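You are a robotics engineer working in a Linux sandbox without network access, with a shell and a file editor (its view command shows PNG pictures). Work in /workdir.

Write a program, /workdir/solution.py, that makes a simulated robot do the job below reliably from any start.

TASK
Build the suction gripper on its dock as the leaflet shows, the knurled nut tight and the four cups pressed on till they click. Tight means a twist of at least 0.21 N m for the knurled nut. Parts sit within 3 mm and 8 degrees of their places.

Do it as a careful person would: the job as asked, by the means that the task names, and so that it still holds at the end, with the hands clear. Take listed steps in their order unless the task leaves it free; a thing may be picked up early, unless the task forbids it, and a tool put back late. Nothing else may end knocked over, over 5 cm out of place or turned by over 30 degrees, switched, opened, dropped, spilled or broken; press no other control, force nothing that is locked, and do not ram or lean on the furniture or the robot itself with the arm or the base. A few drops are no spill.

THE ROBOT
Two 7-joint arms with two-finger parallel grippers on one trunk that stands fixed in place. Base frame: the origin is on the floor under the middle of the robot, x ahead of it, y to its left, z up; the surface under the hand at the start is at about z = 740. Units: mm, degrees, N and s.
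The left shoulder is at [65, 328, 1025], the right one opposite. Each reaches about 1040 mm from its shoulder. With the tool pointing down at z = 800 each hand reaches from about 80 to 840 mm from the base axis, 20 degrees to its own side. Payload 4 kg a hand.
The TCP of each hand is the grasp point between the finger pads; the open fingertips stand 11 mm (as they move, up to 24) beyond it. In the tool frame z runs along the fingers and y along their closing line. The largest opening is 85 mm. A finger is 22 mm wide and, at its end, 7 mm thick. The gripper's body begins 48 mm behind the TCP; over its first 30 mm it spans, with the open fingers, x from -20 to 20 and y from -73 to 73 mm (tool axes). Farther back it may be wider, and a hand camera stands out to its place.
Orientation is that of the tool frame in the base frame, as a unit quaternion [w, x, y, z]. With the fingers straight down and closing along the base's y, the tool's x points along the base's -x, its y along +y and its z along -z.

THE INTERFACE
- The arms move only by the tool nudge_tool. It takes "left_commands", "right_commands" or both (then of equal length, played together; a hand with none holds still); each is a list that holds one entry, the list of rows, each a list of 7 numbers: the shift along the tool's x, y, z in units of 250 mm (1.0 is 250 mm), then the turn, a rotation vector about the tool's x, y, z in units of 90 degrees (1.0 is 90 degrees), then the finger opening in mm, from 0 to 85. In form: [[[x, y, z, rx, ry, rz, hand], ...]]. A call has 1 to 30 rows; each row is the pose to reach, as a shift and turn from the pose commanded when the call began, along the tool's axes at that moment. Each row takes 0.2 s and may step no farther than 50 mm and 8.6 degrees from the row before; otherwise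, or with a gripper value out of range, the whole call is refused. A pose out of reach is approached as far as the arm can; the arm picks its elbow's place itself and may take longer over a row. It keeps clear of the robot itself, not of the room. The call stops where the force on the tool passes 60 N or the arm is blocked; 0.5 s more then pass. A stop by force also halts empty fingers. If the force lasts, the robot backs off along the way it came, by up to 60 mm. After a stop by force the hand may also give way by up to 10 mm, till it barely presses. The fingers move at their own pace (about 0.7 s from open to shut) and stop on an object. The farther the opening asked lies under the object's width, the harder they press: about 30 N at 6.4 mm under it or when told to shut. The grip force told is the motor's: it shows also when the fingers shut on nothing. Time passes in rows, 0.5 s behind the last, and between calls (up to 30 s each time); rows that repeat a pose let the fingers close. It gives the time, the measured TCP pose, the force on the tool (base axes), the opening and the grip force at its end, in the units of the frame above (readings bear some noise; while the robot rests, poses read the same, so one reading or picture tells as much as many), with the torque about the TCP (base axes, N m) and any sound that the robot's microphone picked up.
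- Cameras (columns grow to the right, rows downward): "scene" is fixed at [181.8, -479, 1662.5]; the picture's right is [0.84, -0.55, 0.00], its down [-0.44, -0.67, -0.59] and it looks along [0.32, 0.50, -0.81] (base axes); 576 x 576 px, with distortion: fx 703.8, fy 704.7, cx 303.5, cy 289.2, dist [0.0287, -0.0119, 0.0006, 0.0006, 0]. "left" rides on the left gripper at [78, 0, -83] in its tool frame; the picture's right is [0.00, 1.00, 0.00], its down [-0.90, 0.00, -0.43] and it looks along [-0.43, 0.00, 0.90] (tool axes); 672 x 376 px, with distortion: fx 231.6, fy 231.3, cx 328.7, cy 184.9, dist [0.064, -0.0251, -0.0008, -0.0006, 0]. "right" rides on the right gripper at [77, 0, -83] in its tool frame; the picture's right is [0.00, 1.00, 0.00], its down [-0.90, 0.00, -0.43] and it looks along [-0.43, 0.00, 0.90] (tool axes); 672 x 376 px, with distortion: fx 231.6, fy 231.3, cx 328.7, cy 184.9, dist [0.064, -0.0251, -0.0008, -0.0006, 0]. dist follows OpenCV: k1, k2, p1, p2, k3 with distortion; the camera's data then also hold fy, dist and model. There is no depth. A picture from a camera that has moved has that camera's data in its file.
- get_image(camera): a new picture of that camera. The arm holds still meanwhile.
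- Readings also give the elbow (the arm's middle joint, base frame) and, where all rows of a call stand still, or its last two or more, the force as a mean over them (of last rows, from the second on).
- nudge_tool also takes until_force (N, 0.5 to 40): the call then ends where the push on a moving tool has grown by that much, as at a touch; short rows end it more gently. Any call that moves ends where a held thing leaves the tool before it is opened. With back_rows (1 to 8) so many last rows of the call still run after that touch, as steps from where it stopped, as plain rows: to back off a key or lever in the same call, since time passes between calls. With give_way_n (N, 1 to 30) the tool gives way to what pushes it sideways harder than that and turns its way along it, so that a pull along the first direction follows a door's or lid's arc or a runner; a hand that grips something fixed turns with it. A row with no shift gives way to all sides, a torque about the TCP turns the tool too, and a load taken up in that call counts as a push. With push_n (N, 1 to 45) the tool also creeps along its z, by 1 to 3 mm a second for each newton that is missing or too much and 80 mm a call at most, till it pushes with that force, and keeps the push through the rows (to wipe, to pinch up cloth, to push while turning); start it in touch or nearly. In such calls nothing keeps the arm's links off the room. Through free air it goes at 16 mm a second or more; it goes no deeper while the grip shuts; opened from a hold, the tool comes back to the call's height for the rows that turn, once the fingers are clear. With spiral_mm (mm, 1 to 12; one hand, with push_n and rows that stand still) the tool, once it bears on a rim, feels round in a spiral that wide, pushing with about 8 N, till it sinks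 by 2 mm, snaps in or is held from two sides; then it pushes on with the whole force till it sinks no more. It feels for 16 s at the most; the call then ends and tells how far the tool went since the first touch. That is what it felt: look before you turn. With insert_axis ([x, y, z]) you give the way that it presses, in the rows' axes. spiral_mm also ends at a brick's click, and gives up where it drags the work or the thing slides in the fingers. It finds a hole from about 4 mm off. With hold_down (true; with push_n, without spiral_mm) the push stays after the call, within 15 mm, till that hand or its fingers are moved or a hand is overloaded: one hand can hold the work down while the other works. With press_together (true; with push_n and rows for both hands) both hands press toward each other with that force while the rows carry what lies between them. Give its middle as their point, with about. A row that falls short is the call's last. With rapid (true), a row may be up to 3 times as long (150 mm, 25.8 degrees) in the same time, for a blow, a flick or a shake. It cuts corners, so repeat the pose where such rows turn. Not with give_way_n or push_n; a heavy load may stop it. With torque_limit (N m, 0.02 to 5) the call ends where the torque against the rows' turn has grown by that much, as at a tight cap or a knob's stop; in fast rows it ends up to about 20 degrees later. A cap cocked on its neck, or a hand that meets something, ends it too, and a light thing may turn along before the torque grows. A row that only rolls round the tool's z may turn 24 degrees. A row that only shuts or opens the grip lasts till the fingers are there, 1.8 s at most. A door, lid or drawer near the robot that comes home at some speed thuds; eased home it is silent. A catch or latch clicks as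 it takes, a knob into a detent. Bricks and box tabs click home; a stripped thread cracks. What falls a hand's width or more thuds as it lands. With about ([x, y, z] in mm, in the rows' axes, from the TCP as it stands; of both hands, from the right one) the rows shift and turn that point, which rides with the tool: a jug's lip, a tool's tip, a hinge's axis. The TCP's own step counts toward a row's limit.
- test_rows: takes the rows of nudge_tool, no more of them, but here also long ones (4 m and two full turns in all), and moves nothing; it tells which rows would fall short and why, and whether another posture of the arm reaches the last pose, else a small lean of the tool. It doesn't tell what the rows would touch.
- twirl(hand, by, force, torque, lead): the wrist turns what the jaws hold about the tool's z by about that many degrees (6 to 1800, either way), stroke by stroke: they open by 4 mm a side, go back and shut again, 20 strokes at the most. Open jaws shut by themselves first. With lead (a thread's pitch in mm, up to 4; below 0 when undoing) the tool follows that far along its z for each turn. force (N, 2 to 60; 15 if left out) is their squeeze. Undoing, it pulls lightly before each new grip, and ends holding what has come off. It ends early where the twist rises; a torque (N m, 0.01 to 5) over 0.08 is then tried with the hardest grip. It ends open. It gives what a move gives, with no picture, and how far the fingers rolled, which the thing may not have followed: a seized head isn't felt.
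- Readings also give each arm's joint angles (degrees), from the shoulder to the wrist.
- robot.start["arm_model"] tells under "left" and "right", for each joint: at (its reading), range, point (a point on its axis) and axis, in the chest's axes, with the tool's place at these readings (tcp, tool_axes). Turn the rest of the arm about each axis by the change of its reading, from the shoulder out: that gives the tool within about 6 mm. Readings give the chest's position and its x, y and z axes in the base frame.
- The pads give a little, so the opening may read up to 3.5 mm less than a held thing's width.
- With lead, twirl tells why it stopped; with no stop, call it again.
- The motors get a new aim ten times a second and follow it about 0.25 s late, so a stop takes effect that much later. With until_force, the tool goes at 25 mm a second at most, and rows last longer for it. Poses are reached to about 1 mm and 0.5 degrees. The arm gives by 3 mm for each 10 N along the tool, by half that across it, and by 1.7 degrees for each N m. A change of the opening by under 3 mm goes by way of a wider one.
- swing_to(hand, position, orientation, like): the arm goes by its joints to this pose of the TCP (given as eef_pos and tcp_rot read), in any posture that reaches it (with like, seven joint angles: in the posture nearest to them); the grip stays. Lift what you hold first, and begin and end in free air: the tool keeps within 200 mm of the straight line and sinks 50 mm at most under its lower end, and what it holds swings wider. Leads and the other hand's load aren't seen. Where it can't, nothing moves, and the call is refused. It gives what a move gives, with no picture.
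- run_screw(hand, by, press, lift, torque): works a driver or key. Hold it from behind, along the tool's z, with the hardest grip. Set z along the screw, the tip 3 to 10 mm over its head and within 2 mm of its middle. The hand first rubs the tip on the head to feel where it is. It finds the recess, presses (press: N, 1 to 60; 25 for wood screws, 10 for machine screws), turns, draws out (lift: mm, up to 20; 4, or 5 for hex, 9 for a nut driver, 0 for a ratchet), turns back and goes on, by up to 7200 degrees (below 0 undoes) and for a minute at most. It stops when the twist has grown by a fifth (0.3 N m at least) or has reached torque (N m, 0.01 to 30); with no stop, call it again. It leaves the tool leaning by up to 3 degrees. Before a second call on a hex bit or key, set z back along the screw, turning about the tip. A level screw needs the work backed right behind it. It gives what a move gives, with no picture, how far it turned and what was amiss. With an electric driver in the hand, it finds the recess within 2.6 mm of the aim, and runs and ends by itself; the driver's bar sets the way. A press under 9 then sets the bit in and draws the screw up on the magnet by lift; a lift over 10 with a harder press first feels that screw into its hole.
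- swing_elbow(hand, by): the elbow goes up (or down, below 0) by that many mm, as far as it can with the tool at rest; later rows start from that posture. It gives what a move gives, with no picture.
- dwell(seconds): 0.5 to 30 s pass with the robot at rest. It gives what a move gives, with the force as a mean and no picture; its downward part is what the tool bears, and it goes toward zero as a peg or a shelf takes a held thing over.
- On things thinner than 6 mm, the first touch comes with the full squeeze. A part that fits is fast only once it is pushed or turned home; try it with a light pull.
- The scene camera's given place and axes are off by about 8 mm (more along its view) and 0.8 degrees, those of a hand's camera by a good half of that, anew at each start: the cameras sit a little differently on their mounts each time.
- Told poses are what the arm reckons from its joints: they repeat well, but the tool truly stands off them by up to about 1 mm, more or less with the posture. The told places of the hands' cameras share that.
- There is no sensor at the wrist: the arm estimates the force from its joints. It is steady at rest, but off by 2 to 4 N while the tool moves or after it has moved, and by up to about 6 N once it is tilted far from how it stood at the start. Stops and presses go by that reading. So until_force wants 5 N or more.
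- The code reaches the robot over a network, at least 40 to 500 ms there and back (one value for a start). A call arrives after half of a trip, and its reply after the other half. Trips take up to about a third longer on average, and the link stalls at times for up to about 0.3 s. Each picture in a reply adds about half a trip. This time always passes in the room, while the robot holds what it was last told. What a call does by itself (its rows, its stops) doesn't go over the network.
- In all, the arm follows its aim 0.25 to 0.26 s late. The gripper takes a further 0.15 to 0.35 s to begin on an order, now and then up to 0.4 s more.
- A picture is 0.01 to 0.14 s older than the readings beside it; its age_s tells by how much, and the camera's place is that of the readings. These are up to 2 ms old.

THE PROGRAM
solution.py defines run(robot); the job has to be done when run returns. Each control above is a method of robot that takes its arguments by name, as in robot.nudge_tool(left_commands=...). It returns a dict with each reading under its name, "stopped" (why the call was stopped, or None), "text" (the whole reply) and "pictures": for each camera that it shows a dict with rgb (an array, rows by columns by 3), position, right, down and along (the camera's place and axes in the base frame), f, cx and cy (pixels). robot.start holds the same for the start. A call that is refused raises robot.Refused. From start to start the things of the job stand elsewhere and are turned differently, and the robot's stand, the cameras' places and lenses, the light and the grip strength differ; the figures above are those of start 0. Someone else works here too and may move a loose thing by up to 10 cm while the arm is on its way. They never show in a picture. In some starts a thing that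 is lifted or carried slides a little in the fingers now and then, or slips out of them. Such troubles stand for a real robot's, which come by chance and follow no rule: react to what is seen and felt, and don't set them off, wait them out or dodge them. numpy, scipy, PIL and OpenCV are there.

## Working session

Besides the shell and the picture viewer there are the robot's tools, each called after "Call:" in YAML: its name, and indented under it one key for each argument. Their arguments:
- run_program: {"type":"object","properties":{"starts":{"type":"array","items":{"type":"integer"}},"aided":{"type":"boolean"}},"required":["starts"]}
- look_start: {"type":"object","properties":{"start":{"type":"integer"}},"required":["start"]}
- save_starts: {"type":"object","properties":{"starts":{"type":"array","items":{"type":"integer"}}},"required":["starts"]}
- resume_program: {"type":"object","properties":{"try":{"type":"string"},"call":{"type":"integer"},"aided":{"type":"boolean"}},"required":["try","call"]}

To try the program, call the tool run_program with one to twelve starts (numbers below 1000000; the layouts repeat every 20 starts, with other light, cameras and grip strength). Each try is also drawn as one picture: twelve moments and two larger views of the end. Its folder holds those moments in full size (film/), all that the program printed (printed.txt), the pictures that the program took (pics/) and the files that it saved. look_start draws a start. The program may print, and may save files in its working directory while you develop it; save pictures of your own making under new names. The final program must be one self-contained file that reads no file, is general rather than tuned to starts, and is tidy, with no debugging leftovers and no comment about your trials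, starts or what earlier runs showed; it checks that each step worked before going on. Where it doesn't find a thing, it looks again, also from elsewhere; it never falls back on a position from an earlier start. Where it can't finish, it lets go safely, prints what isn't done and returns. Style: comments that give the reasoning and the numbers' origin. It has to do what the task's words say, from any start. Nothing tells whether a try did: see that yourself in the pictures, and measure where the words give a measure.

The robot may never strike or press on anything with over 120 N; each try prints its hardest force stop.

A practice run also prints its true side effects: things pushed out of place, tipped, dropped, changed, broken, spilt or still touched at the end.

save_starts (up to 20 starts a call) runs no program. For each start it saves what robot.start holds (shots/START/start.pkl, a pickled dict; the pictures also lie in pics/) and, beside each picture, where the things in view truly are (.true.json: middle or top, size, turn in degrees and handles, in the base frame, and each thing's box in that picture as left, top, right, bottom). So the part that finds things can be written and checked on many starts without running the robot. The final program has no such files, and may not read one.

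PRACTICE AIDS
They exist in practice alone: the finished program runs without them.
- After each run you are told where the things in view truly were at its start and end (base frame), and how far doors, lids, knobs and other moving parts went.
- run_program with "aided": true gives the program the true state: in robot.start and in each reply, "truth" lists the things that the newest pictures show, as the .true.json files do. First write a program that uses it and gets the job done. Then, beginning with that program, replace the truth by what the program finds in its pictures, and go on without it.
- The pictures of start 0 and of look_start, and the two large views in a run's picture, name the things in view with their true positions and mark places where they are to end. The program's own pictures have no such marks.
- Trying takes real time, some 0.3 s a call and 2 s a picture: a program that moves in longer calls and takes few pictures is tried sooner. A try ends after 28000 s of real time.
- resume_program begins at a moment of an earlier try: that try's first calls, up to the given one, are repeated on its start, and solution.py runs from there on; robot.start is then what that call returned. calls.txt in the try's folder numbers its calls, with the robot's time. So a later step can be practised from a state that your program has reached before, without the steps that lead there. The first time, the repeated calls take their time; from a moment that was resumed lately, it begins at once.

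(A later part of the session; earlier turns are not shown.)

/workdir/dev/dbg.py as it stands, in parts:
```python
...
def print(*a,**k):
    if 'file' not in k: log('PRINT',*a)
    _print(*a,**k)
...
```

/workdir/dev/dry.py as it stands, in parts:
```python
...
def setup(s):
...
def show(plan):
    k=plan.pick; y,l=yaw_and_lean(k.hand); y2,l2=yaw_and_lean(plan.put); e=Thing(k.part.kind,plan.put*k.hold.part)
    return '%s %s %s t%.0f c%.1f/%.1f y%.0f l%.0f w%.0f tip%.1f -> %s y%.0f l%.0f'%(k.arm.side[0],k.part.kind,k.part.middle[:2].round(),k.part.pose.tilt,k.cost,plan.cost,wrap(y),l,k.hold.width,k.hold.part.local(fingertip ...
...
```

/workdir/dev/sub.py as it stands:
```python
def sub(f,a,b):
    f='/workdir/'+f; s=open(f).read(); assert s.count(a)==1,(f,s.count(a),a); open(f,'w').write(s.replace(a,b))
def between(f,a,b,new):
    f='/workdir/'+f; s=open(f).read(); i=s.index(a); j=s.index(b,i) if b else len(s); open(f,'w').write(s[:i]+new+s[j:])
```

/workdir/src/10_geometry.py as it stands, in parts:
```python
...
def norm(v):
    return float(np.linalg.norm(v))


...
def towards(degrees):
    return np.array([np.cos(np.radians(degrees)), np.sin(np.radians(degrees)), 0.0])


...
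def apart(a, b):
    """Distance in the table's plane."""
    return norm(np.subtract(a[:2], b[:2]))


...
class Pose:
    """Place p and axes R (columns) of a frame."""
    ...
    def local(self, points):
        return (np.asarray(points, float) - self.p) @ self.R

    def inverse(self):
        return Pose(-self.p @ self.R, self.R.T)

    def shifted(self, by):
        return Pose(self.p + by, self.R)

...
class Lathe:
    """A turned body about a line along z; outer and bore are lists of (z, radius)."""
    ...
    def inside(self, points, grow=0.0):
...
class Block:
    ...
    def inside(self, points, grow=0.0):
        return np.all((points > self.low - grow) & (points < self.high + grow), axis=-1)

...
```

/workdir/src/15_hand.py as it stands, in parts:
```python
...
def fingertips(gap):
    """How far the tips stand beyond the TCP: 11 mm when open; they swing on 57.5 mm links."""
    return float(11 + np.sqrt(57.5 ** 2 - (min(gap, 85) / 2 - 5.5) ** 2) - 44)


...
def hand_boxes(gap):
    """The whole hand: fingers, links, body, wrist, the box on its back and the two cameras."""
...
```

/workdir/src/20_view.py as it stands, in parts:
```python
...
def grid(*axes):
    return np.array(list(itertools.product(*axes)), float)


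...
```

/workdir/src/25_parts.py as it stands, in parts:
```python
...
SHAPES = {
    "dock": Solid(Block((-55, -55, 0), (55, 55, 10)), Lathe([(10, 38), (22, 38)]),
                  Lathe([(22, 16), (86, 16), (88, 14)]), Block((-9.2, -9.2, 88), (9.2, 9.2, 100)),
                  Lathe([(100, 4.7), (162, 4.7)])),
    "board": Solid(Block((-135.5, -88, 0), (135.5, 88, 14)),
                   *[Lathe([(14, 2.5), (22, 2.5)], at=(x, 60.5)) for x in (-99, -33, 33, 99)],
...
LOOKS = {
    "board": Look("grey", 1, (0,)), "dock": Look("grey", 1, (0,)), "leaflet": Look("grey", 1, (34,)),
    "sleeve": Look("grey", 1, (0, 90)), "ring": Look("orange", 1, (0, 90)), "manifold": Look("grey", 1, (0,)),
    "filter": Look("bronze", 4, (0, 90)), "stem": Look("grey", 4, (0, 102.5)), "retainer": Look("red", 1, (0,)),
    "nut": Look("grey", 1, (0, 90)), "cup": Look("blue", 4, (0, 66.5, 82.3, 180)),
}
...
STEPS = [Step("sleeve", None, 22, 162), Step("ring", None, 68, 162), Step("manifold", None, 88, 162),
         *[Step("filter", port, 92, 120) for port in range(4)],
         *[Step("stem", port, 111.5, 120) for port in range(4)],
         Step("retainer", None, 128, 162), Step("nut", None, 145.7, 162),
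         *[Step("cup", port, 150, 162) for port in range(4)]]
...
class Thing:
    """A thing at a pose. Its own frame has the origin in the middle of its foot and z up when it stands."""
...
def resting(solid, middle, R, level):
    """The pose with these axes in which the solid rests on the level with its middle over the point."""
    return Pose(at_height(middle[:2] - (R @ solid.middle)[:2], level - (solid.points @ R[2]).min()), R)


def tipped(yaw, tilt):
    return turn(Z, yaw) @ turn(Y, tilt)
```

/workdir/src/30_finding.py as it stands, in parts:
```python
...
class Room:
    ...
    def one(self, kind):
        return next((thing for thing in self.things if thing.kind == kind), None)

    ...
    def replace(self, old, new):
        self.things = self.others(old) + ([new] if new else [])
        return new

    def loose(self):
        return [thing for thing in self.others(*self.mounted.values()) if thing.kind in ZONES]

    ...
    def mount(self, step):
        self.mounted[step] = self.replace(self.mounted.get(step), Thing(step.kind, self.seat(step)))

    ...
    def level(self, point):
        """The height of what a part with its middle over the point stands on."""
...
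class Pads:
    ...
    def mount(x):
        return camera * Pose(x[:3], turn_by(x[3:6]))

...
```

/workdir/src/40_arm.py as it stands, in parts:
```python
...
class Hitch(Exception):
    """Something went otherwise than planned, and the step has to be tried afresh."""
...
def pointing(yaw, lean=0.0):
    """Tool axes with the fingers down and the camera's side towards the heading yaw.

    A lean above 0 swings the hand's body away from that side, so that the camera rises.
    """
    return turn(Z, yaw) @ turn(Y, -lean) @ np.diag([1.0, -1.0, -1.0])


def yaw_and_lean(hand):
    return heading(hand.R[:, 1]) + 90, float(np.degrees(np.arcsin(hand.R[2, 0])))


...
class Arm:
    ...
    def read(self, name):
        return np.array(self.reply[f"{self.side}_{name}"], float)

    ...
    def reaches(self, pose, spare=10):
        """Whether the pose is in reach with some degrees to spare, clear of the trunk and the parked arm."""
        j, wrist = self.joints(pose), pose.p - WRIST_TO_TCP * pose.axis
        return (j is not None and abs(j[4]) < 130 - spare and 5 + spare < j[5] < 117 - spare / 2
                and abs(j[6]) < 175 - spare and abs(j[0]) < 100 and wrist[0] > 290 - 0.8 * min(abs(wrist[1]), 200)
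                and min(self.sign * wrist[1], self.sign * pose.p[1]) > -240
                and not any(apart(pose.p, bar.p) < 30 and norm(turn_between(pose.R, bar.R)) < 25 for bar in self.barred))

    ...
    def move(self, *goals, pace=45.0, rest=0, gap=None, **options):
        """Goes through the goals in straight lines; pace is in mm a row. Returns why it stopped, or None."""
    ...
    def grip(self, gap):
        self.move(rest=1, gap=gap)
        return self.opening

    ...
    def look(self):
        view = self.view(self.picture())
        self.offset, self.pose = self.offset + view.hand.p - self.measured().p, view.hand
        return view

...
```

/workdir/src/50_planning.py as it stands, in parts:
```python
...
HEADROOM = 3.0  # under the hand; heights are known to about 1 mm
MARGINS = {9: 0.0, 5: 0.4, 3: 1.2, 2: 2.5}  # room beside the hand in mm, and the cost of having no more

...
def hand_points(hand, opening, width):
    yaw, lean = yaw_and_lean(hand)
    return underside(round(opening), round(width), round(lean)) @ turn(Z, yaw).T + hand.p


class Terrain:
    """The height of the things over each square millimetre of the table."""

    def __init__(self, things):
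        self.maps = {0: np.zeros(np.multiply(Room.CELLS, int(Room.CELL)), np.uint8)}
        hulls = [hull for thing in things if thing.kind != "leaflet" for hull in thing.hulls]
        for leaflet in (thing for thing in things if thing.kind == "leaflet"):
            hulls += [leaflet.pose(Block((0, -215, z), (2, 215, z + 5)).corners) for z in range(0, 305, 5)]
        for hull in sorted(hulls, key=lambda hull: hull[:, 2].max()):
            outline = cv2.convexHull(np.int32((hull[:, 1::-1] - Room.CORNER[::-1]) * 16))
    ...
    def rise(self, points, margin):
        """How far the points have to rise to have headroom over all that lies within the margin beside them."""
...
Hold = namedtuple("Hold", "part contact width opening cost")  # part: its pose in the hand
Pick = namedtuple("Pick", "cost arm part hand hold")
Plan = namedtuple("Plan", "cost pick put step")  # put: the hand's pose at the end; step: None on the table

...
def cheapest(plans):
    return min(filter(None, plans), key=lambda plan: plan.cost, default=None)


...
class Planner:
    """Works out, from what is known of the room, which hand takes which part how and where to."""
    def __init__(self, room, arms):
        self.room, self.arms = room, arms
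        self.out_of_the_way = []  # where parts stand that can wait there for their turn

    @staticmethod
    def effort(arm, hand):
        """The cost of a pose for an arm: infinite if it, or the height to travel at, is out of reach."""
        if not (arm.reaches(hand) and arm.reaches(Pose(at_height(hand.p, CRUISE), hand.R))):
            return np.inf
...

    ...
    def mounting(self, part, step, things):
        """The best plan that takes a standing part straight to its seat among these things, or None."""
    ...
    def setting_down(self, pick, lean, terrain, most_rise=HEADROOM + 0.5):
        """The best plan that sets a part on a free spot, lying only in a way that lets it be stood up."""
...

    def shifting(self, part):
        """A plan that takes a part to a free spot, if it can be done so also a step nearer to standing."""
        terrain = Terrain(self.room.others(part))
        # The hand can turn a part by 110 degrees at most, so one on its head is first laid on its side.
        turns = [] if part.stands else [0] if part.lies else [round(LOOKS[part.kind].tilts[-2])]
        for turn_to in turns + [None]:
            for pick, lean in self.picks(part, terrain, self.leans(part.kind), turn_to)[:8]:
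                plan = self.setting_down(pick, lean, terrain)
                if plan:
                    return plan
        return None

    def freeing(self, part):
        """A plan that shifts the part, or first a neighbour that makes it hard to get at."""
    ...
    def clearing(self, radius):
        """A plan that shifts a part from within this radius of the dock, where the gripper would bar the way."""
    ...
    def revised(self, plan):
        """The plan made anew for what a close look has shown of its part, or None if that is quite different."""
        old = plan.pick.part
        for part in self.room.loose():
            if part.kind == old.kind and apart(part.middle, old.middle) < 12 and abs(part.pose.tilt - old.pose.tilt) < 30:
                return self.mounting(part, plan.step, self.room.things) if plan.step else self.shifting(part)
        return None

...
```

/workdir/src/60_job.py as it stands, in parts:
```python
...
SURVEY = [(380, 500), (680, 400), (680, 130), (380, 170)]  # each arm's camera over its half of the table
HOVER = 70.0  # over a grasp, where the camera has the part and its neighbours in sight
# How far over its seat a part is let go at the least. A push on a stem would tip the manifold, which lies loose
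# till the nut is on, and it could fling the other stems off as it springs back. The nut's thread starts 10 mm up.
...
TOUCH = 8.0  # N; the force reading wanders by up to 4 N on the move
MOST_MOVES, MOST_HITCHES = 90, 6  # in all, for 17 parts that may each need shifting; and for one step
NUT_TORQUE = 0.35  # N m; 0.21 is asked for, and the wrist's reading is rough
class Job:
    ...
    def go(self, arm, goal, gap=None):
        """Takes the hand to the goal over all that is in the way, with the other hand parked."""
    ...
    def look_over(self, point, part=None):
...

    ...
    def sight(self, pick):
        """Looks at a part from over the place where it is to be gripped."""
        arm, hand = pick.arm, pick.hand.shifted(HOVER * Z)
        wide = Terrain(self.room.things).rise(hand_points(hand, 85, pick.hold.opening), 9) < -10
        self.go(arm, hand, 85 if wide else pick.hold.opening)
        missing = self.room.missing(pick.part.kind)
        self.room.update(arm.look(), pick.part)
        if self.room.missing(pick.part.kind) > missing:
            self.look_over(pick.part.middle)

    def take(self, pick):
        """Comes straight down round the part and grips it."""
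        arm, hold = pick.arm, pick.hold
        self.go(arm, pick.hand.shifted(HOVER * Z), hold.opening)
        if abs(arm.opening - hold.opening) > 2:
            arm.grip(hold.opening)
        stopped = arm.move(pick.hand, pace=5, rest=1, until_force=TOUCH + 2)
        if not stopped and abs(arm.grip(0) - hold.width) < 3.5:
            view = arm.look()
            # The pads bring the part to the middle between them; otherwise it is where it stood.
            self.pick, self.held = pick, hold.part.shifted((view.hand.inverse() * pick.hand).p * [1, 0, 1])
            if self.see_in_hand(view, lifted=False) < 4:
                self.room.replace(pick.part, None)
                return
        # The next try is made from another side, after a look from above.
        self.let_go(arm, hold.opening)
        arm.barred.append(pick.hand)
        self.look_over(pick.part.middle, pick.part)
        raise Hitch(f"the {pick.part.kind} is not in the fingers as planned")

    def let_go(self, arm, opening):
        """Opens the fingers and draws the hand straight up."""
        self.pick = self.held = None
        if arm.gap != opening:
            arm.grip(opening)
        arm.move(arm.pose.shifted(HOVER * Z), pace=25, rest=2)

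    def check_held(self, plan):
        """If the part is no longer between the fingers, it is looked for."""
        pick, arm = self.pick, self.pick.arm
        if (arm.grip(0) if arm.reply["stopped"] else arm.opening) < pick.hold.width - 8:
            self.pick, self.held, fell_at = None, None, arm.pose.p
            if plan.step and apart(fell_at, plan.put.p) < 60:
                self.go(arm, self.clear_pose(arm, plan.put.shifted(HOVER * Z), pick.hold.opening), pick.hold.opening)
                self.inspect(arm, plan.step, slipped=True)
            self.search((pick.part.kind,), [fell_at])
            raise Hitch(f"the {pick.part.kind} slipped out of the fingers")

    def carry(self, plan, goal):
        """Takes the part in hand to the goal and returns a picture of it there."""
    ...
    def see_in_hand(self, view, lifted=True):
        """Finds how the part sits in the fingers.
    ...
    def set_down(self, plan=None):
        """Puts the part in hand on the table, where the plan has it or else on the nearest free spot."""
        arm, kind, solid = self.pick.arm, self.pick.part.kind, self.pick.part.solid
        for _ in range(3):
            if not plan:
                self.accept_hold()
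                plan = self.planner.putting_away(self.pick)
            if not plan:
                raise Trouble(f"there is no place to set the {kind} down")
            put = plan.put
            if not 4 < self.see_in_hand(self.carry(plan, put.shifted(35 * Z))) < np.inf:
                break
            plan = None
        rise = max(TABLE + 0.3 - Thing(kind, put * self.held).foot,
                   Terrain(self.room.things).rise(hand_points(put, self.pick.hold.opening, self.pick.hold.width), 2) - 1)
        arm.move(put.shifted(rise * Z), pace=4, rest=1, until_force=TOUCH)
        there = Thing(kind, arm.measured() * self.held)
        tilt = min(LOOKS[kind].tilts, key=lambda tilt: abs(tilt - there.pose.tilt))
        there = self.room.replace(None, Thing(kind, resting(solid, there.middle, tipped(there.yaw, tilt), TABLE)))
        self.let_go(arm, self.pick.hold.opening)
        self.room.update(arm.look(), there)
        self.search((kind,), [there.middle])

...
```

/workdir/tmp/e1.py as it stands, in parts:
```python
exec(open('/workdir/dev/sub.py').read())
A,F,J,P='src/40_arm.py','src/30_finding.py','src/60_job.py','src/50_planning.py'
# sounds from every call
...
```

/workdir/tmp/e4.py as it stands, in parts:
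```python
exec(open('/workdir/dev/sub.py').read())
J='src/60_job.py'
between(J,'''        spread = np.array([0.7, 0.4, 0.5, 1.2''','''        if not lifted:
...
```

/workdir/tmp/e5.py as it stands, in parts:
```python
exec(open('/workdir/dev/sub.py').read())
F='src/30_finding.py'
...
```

View /workdir/tmp/m.png

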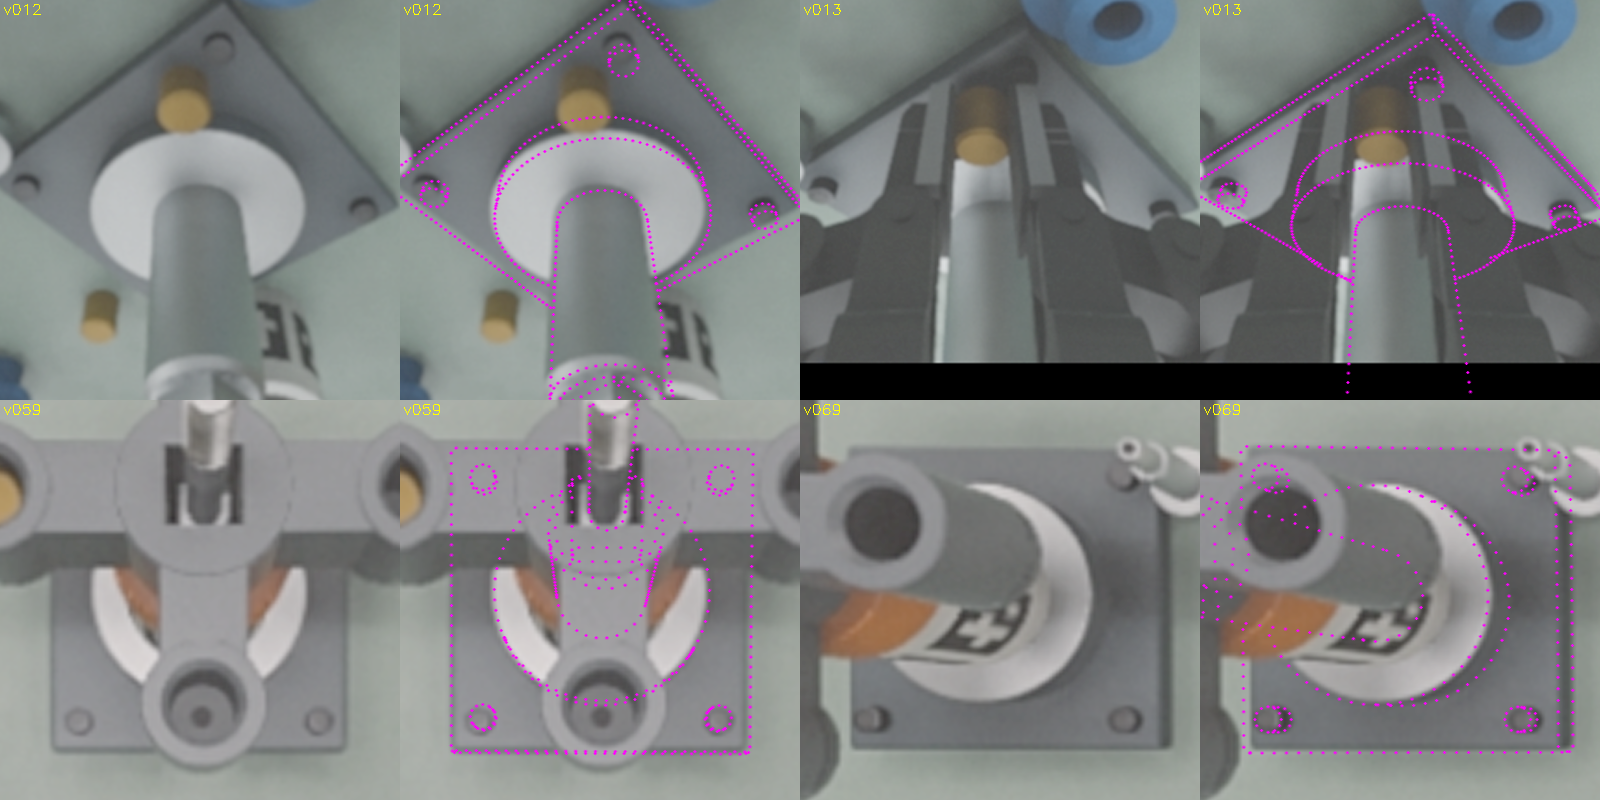

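```bash
cd /workdir && cp -r src src_016 && python3 - <<'P'
exec(open('dev/sub.py').read())
sub('src/25_parts.py','''                  Lathe([(100, 4.7), (162, 4.7)])),
''','''                  Lathe([(100, 4.7), (162, 4.7)]),
                  *[Lathe([(10, 4.5), (13.5, 4.5)], at=bolt) for bolt in grid((-44, 44), (-44, 44))]),
''')
f='src/50_planning.py'
sub(f,'''MARGINS = {9''','''HOVER = 70.0  # over a grasp, where the camera has the part and its neighbours in sight
MARGINS = {9''')
sub('src/60_job.py','''HOVER = 70.0  # over a grasp, where the camera has the part and its neighbours in sight
''','')
sub(f,'''class Terrain:
''','''def clearance(points, opening):
    """How near points (in the tool's frame) are to the space that the hand sweeps as it comes in and shuts."""
    boxes = hand_boxes(opening)
    boxes[0, 0, 1], boxes[:, 0, 2] = -opening / 2, -np.inf
    boxes[0, 1, 2] = boxes[1, 1, 2] = fingertips(0)
    return min(np.maximum(low - points, points - high).max(1).min(initial=np.inf) for low, high in boxes)


class Terrain:
''')
sub(f,'''Pick = namedtuple("Pick", "cost arm part hand hold")
''','''# way_out: from the grasp to where the hand hovers. rough: the part may turn as the fingers shut on it.
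Pick = namedtuple("Pick", "cost arm part hand hold way_out rough", defaults=(HOVER * Z, False))
''')
sub(f,'''        self.out_of_the_way = []  # where parts stand that can wait there for their turn
''','''        self.out_of_the_way = []  # where parts stand that can wait there for their turn
        self.surprises = []  # where a part was not as an earlier picture had it
''')
sub(f,'''    def shifting(self, part):
''','''    def fetching(self, part):
        """A plan that takes a part to a free spot in whatever way the fingers can shut on it.

        The hand comes in along its own axis, so it also gets under the manifold.
        """
        others = self.room.others(part)
        terrain, around = Terrain(others), np.vstack([thing.skin for thing in others])
        around = around[(around[:, 2] > part.foot + 1) & (np.linalg.norm(around - part.middle, axis=1) < 260)]
        picks = []
        for yaw, lean, play in itertools.product(range(0, 360, 15), range(-28, 57, 7), (24, 10)):
            R = pointing(yaw, lean)
            x, y, _ = ((part.skin - part.middle) @ R).T
            y = y[np.abs(x) < 12]
            width = np.ptp(y)
            hand = Pose(part.middle + R @ (0, y.min() + width / 2, 9 - fingertips(width)), R)
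            corners = hand(np.vstack([hand_boxes(width), hand_boxes(width + play)]).reshape(-1, 3) * [[[1]], [[0]]]
                           if False else corners_of(width, width + play))
            hand = hand.shifted(max(part.foot + HEADROOM - corners[:, 2].min(), 0) * Z)
            hold = Hold(hand.inverse() * part.pose, hand.local(part.middle), width, width + play, 0)
            if hold.opening <= 85 and abs(hold.contact[0]) < 9 and hold.contact[2] < fingertips(width) - 2:
                picks += [Pick(self.effort(arm, hand) + width / 15 + abs(lean) / 40 + 8 / play
                               + min(apart(arm.pose.p, hand.p), 150) / 300, arm, part, hand, hold, rough=True)
                          for arm in self.arms]
        found, bound = [], np.inf
        for pick in sorted(picks, key=lambda pick: pick.cost):
            if pick.cost >= bound:
                break
            room = clearance(pick.hand.local(around), pick.hold.opening)
            points = np.vstack([hand_points(pick.hand, pick.hold.opening, pick.hold.width), part.skin]) if room > 2 else None
            for way_out in np.outer((-HOVER, -100, -130), pick.hand.axis) if room > 2 else ():
                if terrain.rise(points + way_out, 5) <= 0 and pick.arm.reaches(pick.hand.shifted(way_out)):
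                    found.append(pick._replace(cost=pick.cost + 8 / min(room, 12), way_out=way_out))
                    bound = min(bound, found[-1].cost)
                    break
        found.sort(key=lambda pick: pick.cost)
        return next(filter(None, (self.setting_down(pick, yaw_and_lean(pick.hand)[1], terrain) for pick in found)), None)

    def shifting(self, part):
''')
P
python3 - <<'P'
import os; os.chdir('/workdir')
exec(open('dev/sub.py').read())
f='src/50_planning.py'
between(f,'    def fetching(self, part):','    def shifting(self, part):','''    def rough_picks(self, part):
        """Ways to shut the fingers on a part from any side, with the pads' ends 9 mm past its middle if they can."""
        for yaw, lean, play in itertools.product(range(0, 360, 15), range(-28, 57, 7), (24, 10)):
            R = pointing(yaw, lean)
            x, y, _ = ((part.skin - part.middle) @ R).T
            y = y[np.abs(x) < 12]
            width = np.ptp(y)
            hand = Pose(part.middle + R @ (0, y.min() + width / 2, 9 - fingertips(width)), R)
            lowest = hand.p[2] + (hand_boxes(width) * R[2]).min(1).sum(1).min()
            hand = hand.shifted(max(part.foot + HEADROOM - lowest, 0) * Z)
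            hold = Hold(hand.inverse() * part.pose, hand.local(part.middle), width, width + play, 0)
            if hold.opening <= 85 and abs(hold.contact[0]) < 9 and hold.contact[2] < fingertips(width) - 2:
                for arm in self.arms:
                    cost = width / 15 + abs(lean) / 40 + 8 / play + min(apart(arm.pose.p, hand.p), 150) / 300
                    yield Pick(cost + self.effort(arm, hand), arm, part, hand, hold, rough=True)

    def fetching(self, part):
        """A plan that gets a part out of a tight spot or an odd posture and onto a free spot.

        The hand comes in along its own axis, so it also gets under the manifold.
        """
        others = self.room.others(part)
        terrain, around = Terrain(others), np.vstack([thing.skin for thing in others])
        around = around[(around[:, 2] > part.foot + 1) & (np.linalg.norm(around - part.middle, axis=1) < 260)]
        found, bound = [], np.inf
        for pick in sorted(self.rough_picks(part), key=lambda pick: pick.cost):
            if pick.cost >= bound:
                break
            room = min(clearance(pick.hand.local(around), pick.hold.opening), 12)
            for way_out in np.outer((-HOVER, -100, -130), pick.hand.axis) if room > 2 else ():
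                points = np.vstack([hand_points(pick.hand, pick.hold.opening, pick.hold.width), part.skin])
                if terrain.rise(points + way_out, 5) <= 0 and pick.arm.reaches(pick.hand.shifted(way_out)):
                    found.append(pick._replace(cost=pick.cost + 8 / room - 8 / 12, way_out=way_out))
                    bound = min(bound, found[-1].cost)
                    break
        return next(filter(None, (self.setting_down(pick, yaw_and_lean(pick.hand)[1], terrain)
                                  for pick in sorted(found, key=lambda pick: pick.cost))), None)

    def puzzling(self, part):
        """Whether the part has twice proved not to be as it looked. It may be tilted in a hole or on an edge."""
        return sum(apart(part.middle, point) < 15 for point in self.surprises) >= 2

''')
sub(f,'''                if plan:
                    return plan
        return None

    def freeing''','''                if plan:
                    return plan
        return self.fetching(part)

    def freeing''')
between(f,'''            if part.kind == old.kind and apart(part.middle, old.middle) < 12''',None,'''            if part.kind == old.kind and apart(part.middle, old.middle) < 12:
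                if self.puzzling(part):
                    return self.fetching(part)
                if abs(part.pose.tilt - old.pose.tilt) < 30:
                    return self.mounting(part, plan.step, self.room.things) if plan.step else self.shifting(part)
                self.surprises.append(part.middle)
        return None

    def next_move(self, step):
        """The plan that brings the step nearer, or None."""
        # The dock's plate is cleared before the sleeve goes on, and a hand's width round it before the manifold.
        parts = [part for part in self.room.loose() if part.kind == step.kind]
        return (self.clearing({"sleeve": 80, "manifold": 175}.get(step.kind, 0))
                or cheapest(map(self.fetching, filter(self.puzzling, parts)))
                or cheapest(self.mounting(part, step, self.room.things) for part in parts)
                or cheapest(map(self.freeing, parts)))
''')
f='src/60_job.py'
sub(f,'''pick.arm, pick.hand.shifted(HOVER * Z)
        wide''','''pick.arm, pick.hand.shifted(pick.way_out)
        wide''')
between(f,'    def take(self, pick):','    def check_held(self, plan):','''    def take(self, pick):
        """Brings the fingers round the part and grips it."""
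        arm, hold = pick.arm, pick.hold
        self.go(arm, pick.hand.shifted(pick.way_out), hold.opening)
        if abs(arm.opening - hold.opening) > 2:
            arm.grip(hold.opening)
        width = 0 if arm.move(pick.hand, pace=5, rest=1, until_force=TOUCH + 2) else arm.grip(0)
        if pick.rough and 7 < width < hold.opening - 2:
            self.pick, self.held = pick._replace(hold=hold._replace(width=width)), hold.part
            self.room.replace(pick.part, None)
            arm.move(pick.hand.shifted(pick.way_out), pace=5, rest=1, until_force=2 * TOUCH)
            return
        if abs(width - hold.width) < 3.5:
            view = arm.look()
            # The pads bring the part to the middle between them; otherwise it is where it stood.
            self.pick, self.held = pick, hold.part.shifted((view.hand.inverse() * pick.hand).p * [1, 0, 1])
            if self.see_in_hand(view, lifted=False) < 4:
                self.room.replace(pick.part, None)
                return
        # The next try is made from another side, after a look from above.
        self.let_go(arm, hold.opening, pick.way_out)
        arm.barred.append(pick.hand)
        self.planner.surprises.append(pick.part.middle)
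        self.look_over(pick.part.middle, pick.part)
        raise Hitch(f"the {pick.part.kind} is not in the fingers as planned")

    def let_go(self, arm, opening, way_out=HOVER * Z):
        """Opens the fingers and draws the hand back."""
        self.pick = self.held = None
        if arm.gap != opening:
            arm.grip(opening)
        arm.move(arm.pose.shifted(way_out), pace=25, rest=2)

''')
sub(f,'''            put = plan.put
            if not 4 < self.see_in_hand(self.carry(plan, put.shifted(35 * Z))) < np.inf:
''','''            put = plan.put
            view = self.carry(plan, put.shifted(35 * Z))
            if self.pick.rough or not 4 < self.see_in_hand(view) < np.inf:
''')
sub(f,'MOST_MOVES, MOST_HITCHES = 90, 6','MOST_MOVES, MOST_HITCHES = 90, 8')
P
cat > dev/tight.py <<'P'
__name__='x'; exec(open('/workdir/dev/dry.py').read())
# tight.py start kind n: drop a part at random near the dock, see whether a plan exists
s=int(sys.argv[1]); kind=sys.argv[2]; rng=np.random.default_rng(0)
R,arms=setup(s); P=Planner(R,arms); step=[x for x in STEPS if x.kind==kind][-1]
for st in STEPS[:STEPS.index(step)]:
    R.replace([t for t in R.loose() if t.kind==st.kind][0],None); R.mount(st)
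for t in R.loose():
    if t.kind==kind or apart(t.middle,R.one('dock').middle)<175: R.replace(t,None)
d=R.one('dock'); n=0; print('dock',d.middle)
while n<int(sys.argv[3]):
    c=d.middle+towards(rng.uniform(0,360))*rng.uniform(45,135); tilt=rng.choice(LOOKS[kind].tilts[1:]+LOOKS[kind].tilts)
    t=Thing(kind,resting(SHAPES[kind],c,tipped(rng.uniform(0,360),tilt),R.level(c)))
    if any(u.solid.inside(u.pose.local(t.skin),-0.3).any() for u in R.things): continue
    n+=1; R.things.append(t); t0=time.time(); plan=P.next_move(step); R.replace(t,None)
    if not plan or plan.pick.rough: print((t.middle-d.pose.p).round(),'t%d y%d'%(tilt,t.yaw),plan and (show(plan).split(' c')[-1],round(norm(plan.pick.way_out)),round(plan.pick.hold.opening)),'%.1fs'%(time.time()-t0),flush=True)
P
export OMP_NUM_THREADS=1; dev/build.sh dev/dbg.py; (timeout 500 python3 dev/tight.py 12 filter 20 > tmp/a.txt 2>&1 &  timeout 500 python3 dev/tight.py 3 stem 20 > tmp/b.txt 2>&1; wait); cat tmp/a.txt tmp/b.txt
```

```text
dock [584.57 148.14 821.  ]
[122.   2.   8.] t90 y12 ('2.9/3.0 y45 l0 w22 tip9.0 -> [525. 350.] t90 +0.0 y0 l0', 70, 46) 3.5s
[-26.  79.   8.] t90 y10 ('3.4/3.7 y-90 l21 w20 tip8.4 -> [525. 350.] t90 +0.0 y-40 l21', 70, 44) 3.1s
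[-41. -95.   8.] t90 y140 ('3.1/3.1 y-90 l-21 w23 tip11.1 -> [425.  25.] t90 +0.0 y-80 l-21', 70, 47) 3.0s
[-33.  82.   8.] t90 y-23 ('3.3/3.3 y90 l-21 w22 tip10.3 -> [525. 350.] t90 +0.0 y80 l-21', 70, 46) 2.1s
[  57. -101.    8.] t90 y-44 ('3.3/3.3 y-90 l0 w23 tip9.0 -> [425.  25.] t90 +0.0 y-80 l0', 70, 47) 1.2s
[70. 27.  8.] t90 y54 None 3.6s
[ 73. -28.   8.] t90 y37 None 3.6s
[83. 73.  8.] t90 y-26 ('2.7/2.7 y60 l-7 w19 tip8.9 -> [525. 350.] t90 +0.0 y40 l-7', 70, 43) 0.6s
dock [486.59 103.   821.  ]
[-45. -53.  20.] t102 y5 ('6.8/7.0 y-150 l-28 w29 tip28.0 -> [325.   0.] t103 +0.0 y-80 l-28', 70, 53) 15.4s
[-26.  79.  10.] t102 y10 ('5.4/5.5 y90 l-28 w51 tip24.1 -> [500. 450.] t102 +0.0 y40 l-28', 70, 75) 6.6s
[-41. -95.  10.] t102 y140 ('3.7/3.7 y-75 l-14 w34 tip26.3 -> [325.   0.] t102 +0.0 y-80 l-14', 70, 58) 3.2s
[83. 73. 10.] t102 y-26 ('3.3/3.3 y0 l-14 w30 tip22.6 -> [500. 450.] t102 +0.0 y-20 l-14', 70, 54) 0.6s
```

Call:
run_program:
  starts: [12,11,13,14,15,16,18,19]
  aided: true

```text
start 12: the program ran to its end; ended at 1210 s after 426 calls; force stops 0; side effects: none; picture: runs/017_start12/film.png
truly, at the start (base frame, mm): marker sleeve middle [622.0, 234.0, 763.0], turned -107.0 degrees; bumper ring middle [484.0, 342.0, 749.0], turned -116.0 degrees; manifold middle [617.0, 594.0, 756.0], turned 149.0 degrees; stem retainer middle [683.0, 370.0, 749.0], turned -40.0 degrees; bronze filter middle [763.0, -228.0, 749.0], turned -37.0 degrees; cup stem middle [554.0, 298.0, 765.0], turned -36.0 degrees; bronze filter middle [665.0, 179.0, 749.0], turned -174.0 degrees; cup stem middle [628.0, 82.0, 765.0], turned 32.0 degrees; bronze filter middle [560.0, 110.0, 759.0], turned 27.0 degrees; cup stem middle [459.0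, 70.0, 765.0], turned 125.0 degrees; bronze filter middle [750.0, -45.0, 749.0], turned -162.0 degrees; cup stem middle [768.0, 77.0, 765.0], turned -53.0 degrees; knurled nut middle [394.0, 287.0, 747.0], turned 106.0 degrees; suction cup middle [726.0, -291.0, 758.0], turned -26.0 degrees; suction cup middle [740.0, 185.0, 758.0], turned -2.0 degrees; suction cup middle [572.0, -210.0, 772.0], turned -79.0 degrees
truly, at the end (base frame, mm): marker sleeve middle [587.0, 151.0, 785.0], turned -107.0 degrees; bumper ring middle [587.0, 150.0, 817.0], turned -116.0 degrees; manifold middle [587.0, 150.0, 844.0], turned -179.0 degrees; stem retainer middle [587.0, 151.0, 877.0], turned -89.0 degrees; cup stem middle [639.0, 152.0, 876.0], turned -35.0 degrees; cup stem middle [535.0, 150.0, 876.0], turned 21.0 degrees; cup stem middle [586.0, 202.0, 876.0], turned 129.0 degrees; cup stem middle [588.0, 98.0, 876.0], turned -51.0 degrees; knurled nut middle [587.0, 150.0, 893.0], turned 82.0 degrees; suction cup middle [586.0, 202.0, 908.0], turned 13.0 degrees; suction cup middle [588.0, 98.0, 908.0], turned -100.0 degrees; suction cup middle [639.0, 152.0, 908.0], turned -79.0 degrees; suction cup middle [535.0, 150.0, 908.0], turned 15.0 degrees
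Trying again: the filter is not in the fingers as planned.
Trying again: the cup slipped out of the fingers.
The gripper is built.

start 11: the program ran to its end; ended at 958 s after 312 calls; force stops 0; side effects: none; picture: runs/017_start11/film.png
truly, at the start (base frame, mm): marker sleeve middle [579.0, 4.0, 763.0], turned 133.0 degrees; bumper ring middle [406.0, 29.0, 749.0], turned -84.0 degrees; manifold middle [439.0, 295.0, 756.0], turned -55.0 degrees; stem retainer middle [624.0, 187.0, 749.0], turned -45.0 degrees; bronze filter middle [501.0, -273.0, 763.0], turned -135.0 degrees; cup stem middle [648.0, -27.0, 765.0], turned -154.0 degrees; bronze filter middle [634.0, -235.0, 749.0], turned -114.0 degrees; cup stem middle [555.0, -133.0, 765.0], turned 95.0 degrees; bronze filter middle [409.0, -297.0, 749.0], turned 123.0 degrees; cup stem middle [508.0, -124.0, 765.0], turned -132.0 degrees; bronze filter middle [374.0, -386.0, 749.0], turned -166.0 degrees; cup stem middle [350.0, -455.0, 765.0], turned 59.0 degrees; knurled nut middle [324.0, 94.0, 747.0], turned -108.0 degrees; suction cup middle [662.0, -323.0, 758.0], turned -75.0 degrees; suction cup middle [659.0, -427.0, 758.0], turned 129.0 degrees; suction cup middle [555.0, -509.0, 758.0], turned -28.0 degrees
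truly, at the end (base frame, mm): marker sleeve middle [487.0, -50.0, 785.0], turned 138.0 degrees; bumper ring middle [487.0, -49.0, 817.0], turned -83.0 degrees; manifold middle [487.0, -50.0, 844.0], turned -89.0 degrees; stem retainer middle [487.0, -50.0, 877.0], turned -89.0 degrees; cup stem middle [435.0, -50.0, 876.0], turned -152.0 degrees; cup stem middle [486.0, 3.0, 876.0], turned 95.0 degrees; cup stem middle [487.0, -101.0, 876.0], turned -132.0 degrees; cup stem middle [539.0, -49.0, 876.0], turned 60.0 degrees; knurled nut middle [487.0, -50.0, 893.0], turned -134.0 degrees; suction cup middle [486.0, 3.0, 908.0], turned -74.0 degrees; suction cup middle [435.0, -50.0, 908.0], turned 130.0 degrees; suction cup middle [487.0, -101.0, 908.0], turned -44.0 degrees; suction cup middle [539.0, -49.0, 908.0], turned -155.0 degrees; parts board middle [522.0, -305.0, 751.0], turned -90.0 degrees
The gripper is built.

start 13: the program ran to its end; ended at 1055 s after 376 calls; force stops 0; side effects: none; picture: runs/017_start13/film.png
truly, at the start (base frame, mm): marker sleeve middle [681.0, -42.0, 763.0], turned -107.0 degrees; bumper ring middle [446.0, 102.0, 749.0], turned -35.0 degrees; manifold middle [719.0, 363.0, 756.0], turned -170.0 degrees; stem retainer middle [637.0, 103.0, 749.0], turned -143.0 degrees; bronze filter middle [733.0, -405.0, 748.0], turned 91.0 degrees; cup stem middle [606.0, -496.0, 765.0], turned -96.0 degrees; bronze filter middle [501.0, -72.0, 749.0], turned 33.0 degrees; cup stem middle [476.0, 11.0, 765.0], turned 13.0 degrees; bronze filter middle [479.0, -432.0, 749.0], turned 2.0 degrees; cup stem middle [487.0, -239.0, 765.0], turned 30.0 degrees; bronze filter middle [634.0, -461.0, 748.0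], turned -180.0 degrees; cup stem middle [464.0, -386.0, 765.0], turned 72.0 degrees; knurled nut middle [404.0, -11.0, 747.0], turned 24.0 degrees; suction cup middle [641.0, -210.0, 772.0], turned -113.0 degrees; suction cup middle [556.0, -139.0, 758.0], turned 58.0 degrees; suction cup middle [749.0, -249.0, 758.0], turned 169.0 degrees
truly, at the end (base frame, mm): marker sleeve middle [587.0, -50.0, 785.0], turned -110.0 degrees; bumper ring middle [587.0, -50.0, 817.0], turned -38.0 degrees; manifold middle [587.0, -50.0, 844.0], turned 180.0 degrees; stem retainer middle [588.0, -50.0, 877.0], turned 179.0 degrees; cup stem middle [536.0, -49.0, 876.0], turned -97.0 degrees; cup stem middle [586.0, -102.0, 876.0], turned 14.0 degrees; cup stem middle [588.0, 2.0, 876.0], turned 29.0 degrees; cup stem middle [639.0, -50.0, 876.0], turned 71.0 degrees; knurled nut middle [587.0, -50.0, 893.0], turned -5.0 degrees; suction cup middle [536.0, -49.0, 908.0], turned -114.0 degrees; suction cup middle [639.0, -50.0, 908.0], turned 48.0 degrees; suction cup middle [586.0, -102.0, 908.0], turned 169.0 degrees; suction cup middle [588.0, 2.0, 908.0], turned -65.0 degrees; parts board middle [622.0, -305.0, 751.0], turned -90.0 degrees
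The gripper is built.

start 14: the program ran to its end; ended at 589 s after 161 calls; force stops 0; side effects: none; picture: runs/017_start14/film.png
truly, at the start (base frame, mm): marker sleeve middle [415.0, 162.0, 763.0], turned 2.0 degrees; bumper ring middle [265.0, 180.0, 749.0], turned 59.0 degrees; manifold middle [543.0, 430.0, 756.0], turned -14.0 degrees; stem retainer middle [655.0, 251.0, 749.0], turned -62.0 degrees; bronze filter middle [451.0, -391.0, 749.0], turned 123.0 degrees; cup stem middle [619.0, 21.0, 765.0], turned 112.0 degrees; bronze filter middle [501.0, -300.0, 763.0], turned 84.0 degrees; cup stem middle [363.0, -184.0, 765.0], turned 45.0 degrees; bronze filter middle [540.0, -3.0, 759.0], turned -81.0 degrees; cup stem middle [666.0, -328.0, 765.0], turned -31.0 degrees; bronze filter middle [520.0, -333.0, 763.0], turned 17.0 degrees; cup stem middle [385.0, -338.0, 765.0], turned -170.0 degrees; knurled nut middle [399.0, -56.0, 747.0], turned 5.0 degrees; suction cup middle [603.0, 172.0, 758.0], turned -178.0 degrees; suction cup middle [612.0, 110.0, 758.0], turned -32.0 degrees; suction cup middle [670.0, -268.0, 758.0], turned -44.0 degrees
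truly, at the end (base frame, mm): marker sleeve middle [487.0, 50.0, 785.0], turned 3.0 degrees; bumper ring middle [488.0, 50.0, 817.0], turned 59.0 degrees; manifold middle [487.0, 51.0, 844.0], turned 0.0 degrees; stem retainer middle [655.0, 251.0, 749.0], turned -62.0 degrees; cup stem middle [300.0, 0.0, 765.0], turned 113.0 degrees; bronze filter middle [435.0, 51.0, 841.0], turned 90.0 degrees; cup stem middle [363.0, -184.0, 765.0], turned 45.0 degrees; bronze filter middle [540.0, -3.0, 759.0], turned -81.0 degrees; cup stem middle [666.0, -328.0, 765.0], turned -31.0 degrees; bronze filter middle [487.0, 103.0, 841.0], turned 1.0 degrees; cup stem middle [385.0, -338.0, 765.0], turned -170.0 degrees; knurled nut middle [399.0, -56.0, 747.0], turned 5.0 degrees; suction cup middle [473.0, 250.0, 758.0], turned -163.0 degrees; suction cup middle [612.0, 110.0, 758.0], turned -32.0 degrees; suction cup middle [670.0, -268.0, 758.0], turned -44.0 degrees; suction cup middle [679.0, -143.0, 758.0], turned 151.0 degrees
Trying again: no filter is to be seen where a hand can get at it.
Trying again: no filter is to be seen where a hand can get at it.
Trying again: no filter is to be seen where a hand can get at it.
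Trying again: no filter is to be seen where a hand can get at it.
Trying again: no filter is to be seen where a hand can get at it.
Trying again: no filter is to be seen where a hand can get at it.
Trying again: no filter is to be seen where a hand can get at it.
Trying again: no filter is to be seen where a hand can get at it.
Stopped: no filter is to be seen where a hand can get at it.
Not done: 1 x filter, 4 x stem, 1 x retainer, 1 x nut, 4 x cup

start 15: the program ran to its end; ended at 2410 s after 923 calls; force stops 0; side effects: none; picture: runs/017_start15/film.png
truly, at the start (base frame, mm): marker sleeve middle [803.0, 53.0, 763.0], turned 94.0 degrees; bumper ring middle [592.0, 285.0, 749.0], turned 148.0 degrees; manifold middle [505.0, 489.0, 756.0], turned 37.0 degrees; stem retainer middle [745.0, 381.0, 749.0], turned 132.0 degrees; bronze filter middle [618.0, -253.0, 749.0], turned -151.0 degrees; cup stem middle [571.0, -286.0, 765.0], turned 167.0 degrees; bronze filter middle [526.0, 197.0, 749.0], turned -17.0 degrees; cup stem middle [482.0, 88.0, 765.0], turned -177.0 degrees; bronze filter middle [571.0, -99.0, 749.0], turned -90.0 degrees; cup stem middle [720.0, 125.0, 765.0], turned -74.0 degrees; bronze filter middle [797.0, -41.0, 749.0], turned -174.0 degrees; cup stem middle [699.0, -298.0, 765.0], turned -178.0 degrees; knurled nut middle [788.0, 153.0, 747.0], turned 151.0 degrees; suction cup middle [779.0, 197.0, 758.0], turned -28.0 degrees; suction cup middle [531.0, -198.0, 758.0], turned -175.0 degrees; suction cup middle [511.0, 28.0, 758.0], turned 147.0 degrees
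truly, at the end (base frame, mm): marker sleeve middle [637.0, 150.0, 785.0], turned 77.0 degrees; bumper ring middle [637.0, 150.0, 817.0], turned 145.0 degrees; manifold middle [637.0, 150.0, 844.0], turned 0.0 degrees; stem retainer middle [745.0, 381.0, 749.0], turned 132.0 degrees; bronze filter middle [449.0, -274.0, 749.0], turned -123.0 degrees; cup stem middle [571.0, -286.0, 765.0], turned 167.0 degrees; bronze filter middle [637.0, 202.0, 841.0], turned -58.0 degrees; cup stem middle [482.0, 88.0, 765.0], turned -177.0 degrees; bronze filter middle [585.0, 150.0, 841.0], turned -93.0 degrees; cup stem middle [525.0, 326.0, 765.0], turned -75.0 degrees; bronze filter middle [797.0, -41.0, 749.0], turned -174.0 degrees; cup stem middle [699.0, -298.0, 765.0], turned -178.0 degrees; knurled nut middle [449.0, 249.0, 747.0], turned -169.0 degrees; suction cup middle [865.0, 225.0, 758.0], turned -66.0 degrees; suction cup middle [531.0, -198.0, 758.0], turned -175.0 degrees; suction cup middle [425.0, 27.0, 758.0], turned -54.0 degrees
Trying again: the cup is not in the fingers as planned.
SystemError: too long

start 16: the program ran to its end; ended at 1353 s after 427 calls; force stops 0; side effects: none; picture: runs/017_start16/film.png
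truly, at the start (base frame, mm): marker sleeve middle [668.0, 44.0, 763.0], turned 166.0 degrees; bumper ring middle [370.0, 364.0, 749.0], turned -155.0 degrees; manifold middle [630.0, 459.0, 756.0], turned 58.0 degrees; stem retainer middle [539.0, 269.0, 749.0], turned 176.0 degrees; bronze filter middle [640.0, -36.0, 749.0], turned -83.0 degrees; cup stem middle [378.0, 61.0, 765.0], turned -39.0 degrees; bronze filter middle [455.0, 26.0, 749.0], turned -180.0 degrees; cup stem middle [343.0, -157.0, 765.0], turned 163.0 degrees; bronze filter middle [415.0, 156.0, 749.0], turned 176.0 degrees; cup stem middle [315.0, -306.0, 765.0], turned -10.0 degrees; bronze filter middle [396.0, -234.0, 748.0], turned -31.0 degrees; cup stem middle [555.0, 50.0, 765.0], turned 17.0 degrees; knurled nut middle [287.0, -2.0, 747.0], turned 55.0 degrees; suction cup middle [234.0, 4.0, 758.0], turned -61.0 degrees; suction cup middle [646.0, -298.0, 758.0], turned 151.0 degrees; suction cup middle [506.0, -90.0, 772.0], turned -170.0 degrees
truly, at the end (base frame, mm): marker sleeve middle [486.0, 100.0, 785.0], turned 166.0 degrees; bumper ring middle [487.0, 100.0, 817.0], turned -161.0 degrees; manifold middle [487.0, 100.0, 844.0], turned 88.0 degrees; stem retainer middle [488.0, 100.0, 877.0], turned 178.0 degrees; cup stem middle [540.0, 99.0, 876.0], turned -39.0 degrees; cup stem middle [489.0, 153.0, 876.0], turned 162.0 degrees; cup stem middle [486.0, 49.0, 876.0], turned -35.0 degrees; cup stem middle [435.0, 102.0, 876.0], turned 17.0 degrees; knurled nut middle [487.0, 100.0, 893.0], turned 33.0 degrees; suction cup middle [486.0, 49.0, 908.0], turned 69.0 degrees; suction cup middle [489.0, 153.0, 908.0], turned 151.0 degrees; suction cup middle [540.0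, 99.0, 908.0], turned -170.0 degrees; suction cup middle [435.0, 102.0, 908.0], turned 171.0 degrees
Trying again: the filter slipped out of the fingers.
Trying again: the stem slipped out of the fingers.
The gripper is built.

start 18: the program ran to its end; ended at 1124 s after 342 calls; force stops 0; side effects: none; picture: runs/017_start18/film.png
truly, at the start (base frame, mm): marker sleeve middle [383.0, 139.0, 763.0], turned -143.0 degrees; bumper ring middle [626.0, 25.0, 749.0], turned 174.0 degrees; manifold middle [444.0, 422.0, 756.0], turned 120.0 degrees; stem retainer middle [654.0, 255.0, 749.0], turned 38.0 degrees; bronze filter middle [542.0, -140.0, 763.0], turned 137.0 degrees; cup stem middle [700.0, -17.0, 765.0], turned -130.0 degrees; bronze filter middle [612.0, -286.0, 763.0], turned -87.0 degrees; cup stem middle [417.0, -120.0, 765.0], turned 171.0 degrees; bronze filter middle [541.0, -369.0, 749.0], turned 62.0 degrees; cup stem middle [711.0, -162.0, 765.0], turned 127.0 degrees; bronze filter middle [590.0, -176.0, 763.0], turned -83.0 degrees; cup stem middle [510.0, -30.0, 765.0], turned 82.0 degrees; knurled nut middle [614.0, 113.0, 747.0], turned 18.0 degrees; suction cup middle [514.0, 174.0, 758.0], turned 66.0 degrees; suction cup middle [650.0, -391.0, 758.0], turned -45.0 degrees; suction cup middle [425.0, 2.0, 758.0], turned -20.0 degrees
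truly, at the end (base frame, mm): manifold middle [537.0, 51.0, 844.0], turned 89.0 degrees; stem retainer middle [538.0, 51.0, 877.0], turned -2.0 degrees; cup stem middle [536.0, -1.0, 876.0], turned -131.0 degrees; cup stem middle [589.0, 49.0, 876.0], turned 170.0 degrees; cup stem middle [538.0, 103.0, 876.0], turned 132.0 degrees; cup stem middle [485.0, 52.0, 876.0], turned 83.0 degrees; knurled nut middle [537.0, 50.0, 893.0], turned -5.0 degrees; suction cup middle [536.0, -1.0, 908.0], turned -152.0 degrees; suction cup middle [538.0, 103.0, 908.0], turned -45.0 degrees; suction cup middle [589.0, 49.0, 908.0], turned -20.0 degrees; suction cup middle [485.0, 52.0, 908.0], turned 17.0 degrees
Trying again: the manifold slipped out of the fingers.
The gripper is built.

start 19: the program ran to its end; ended at 969 s after 331 calls; force stops 0; side effects: none; picture: runs/017_start19/film.png
truly, at the start (base frame, mm): marker sleeve middle [638.0, 129.0, 763.0], turned 131.0 degrees; bumper ring middle [401.0, 246.0, 749.0], turned -99.0 degrees; manifold middle [355.0, 469.0, 756.0], turned 115.0 degrees; stem retainer middle [555.0, 280.0, 749.0], turned 88.0 degrees; bronze filter middle [394.0, 12.0, 749.0], turned -149.0 degrees; cup stem middle [663.0, -76.0, 765.0], turned 163.0 degrees; bronze filter middle [611.0, 9.0, 749.0], turned -83.0 degrees; cup stem middle [297.0, -276.0, 765.0], turned -78.0 degrees; bronze filter middle [455.0, 13.0, 759.0], turned 142.0 degrees; cup stem middle [411.0, -38.0, 765.0], turned 127.0 degrees; bronze filter middle [520.0, -393.0, 749.0], turned 85.0 degrees; cup stem middle [743.0, -319.0, 765.0], turned 158.0 degrees; knurled nut middle [398.0, 106.0, 747.0], turned -134.0 degrees; suction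 cup middle [516.0, -54.0, 757.0], turned 89.0 degrees; suction cup middle [653.0, -155.0, 758.0], turned -35.0 degrees; suction cup middle [371.0, -196.0, 758.0], turned 90.0 degrees
truly, at the end (base frame, mm): marker sleeve middle [486.0, 50.0, 785.0], turned 130.0 degrees; bumper ring middle [487.0, 50.0, 817.0], turned -96.0 degrees; manifold middle [487.0, 51.0, 844.0], turned 90.0 degrees; stem retainer middle [488.0, 51.0, 877.0], turned 90.0 degrees; cup stem middle [487.0, 103.0, 876.0], turned 163.0 degrees; cup stem middle [435.0, 51.0, 876.0], turned -78.0 degrees; cup stem middle [539.0, 51.0, 876.0], turned 127.0 degrees; cup stem middle [487.0, -1.0, 876.0], turned 157.0 degrees; knurled nut middle [487.0, 50.0, 893.0], turned -163.0 degrees; suction cup middle [539.0, 51.0, 908.0], turned -25.0 degrees; suction cup middle [487.0, -1.0, 908.0], turned -34.0 degrees; suction cup middle [435.0, 51.0, 908.0], turned 91.0 degrees; suction cup middle [487.0, 103.0, 908.0], turned -120.0 degrees; parts board middle [507.0, -213.0, 751.0], turned -85.0 degrees
The gripper is built.
```

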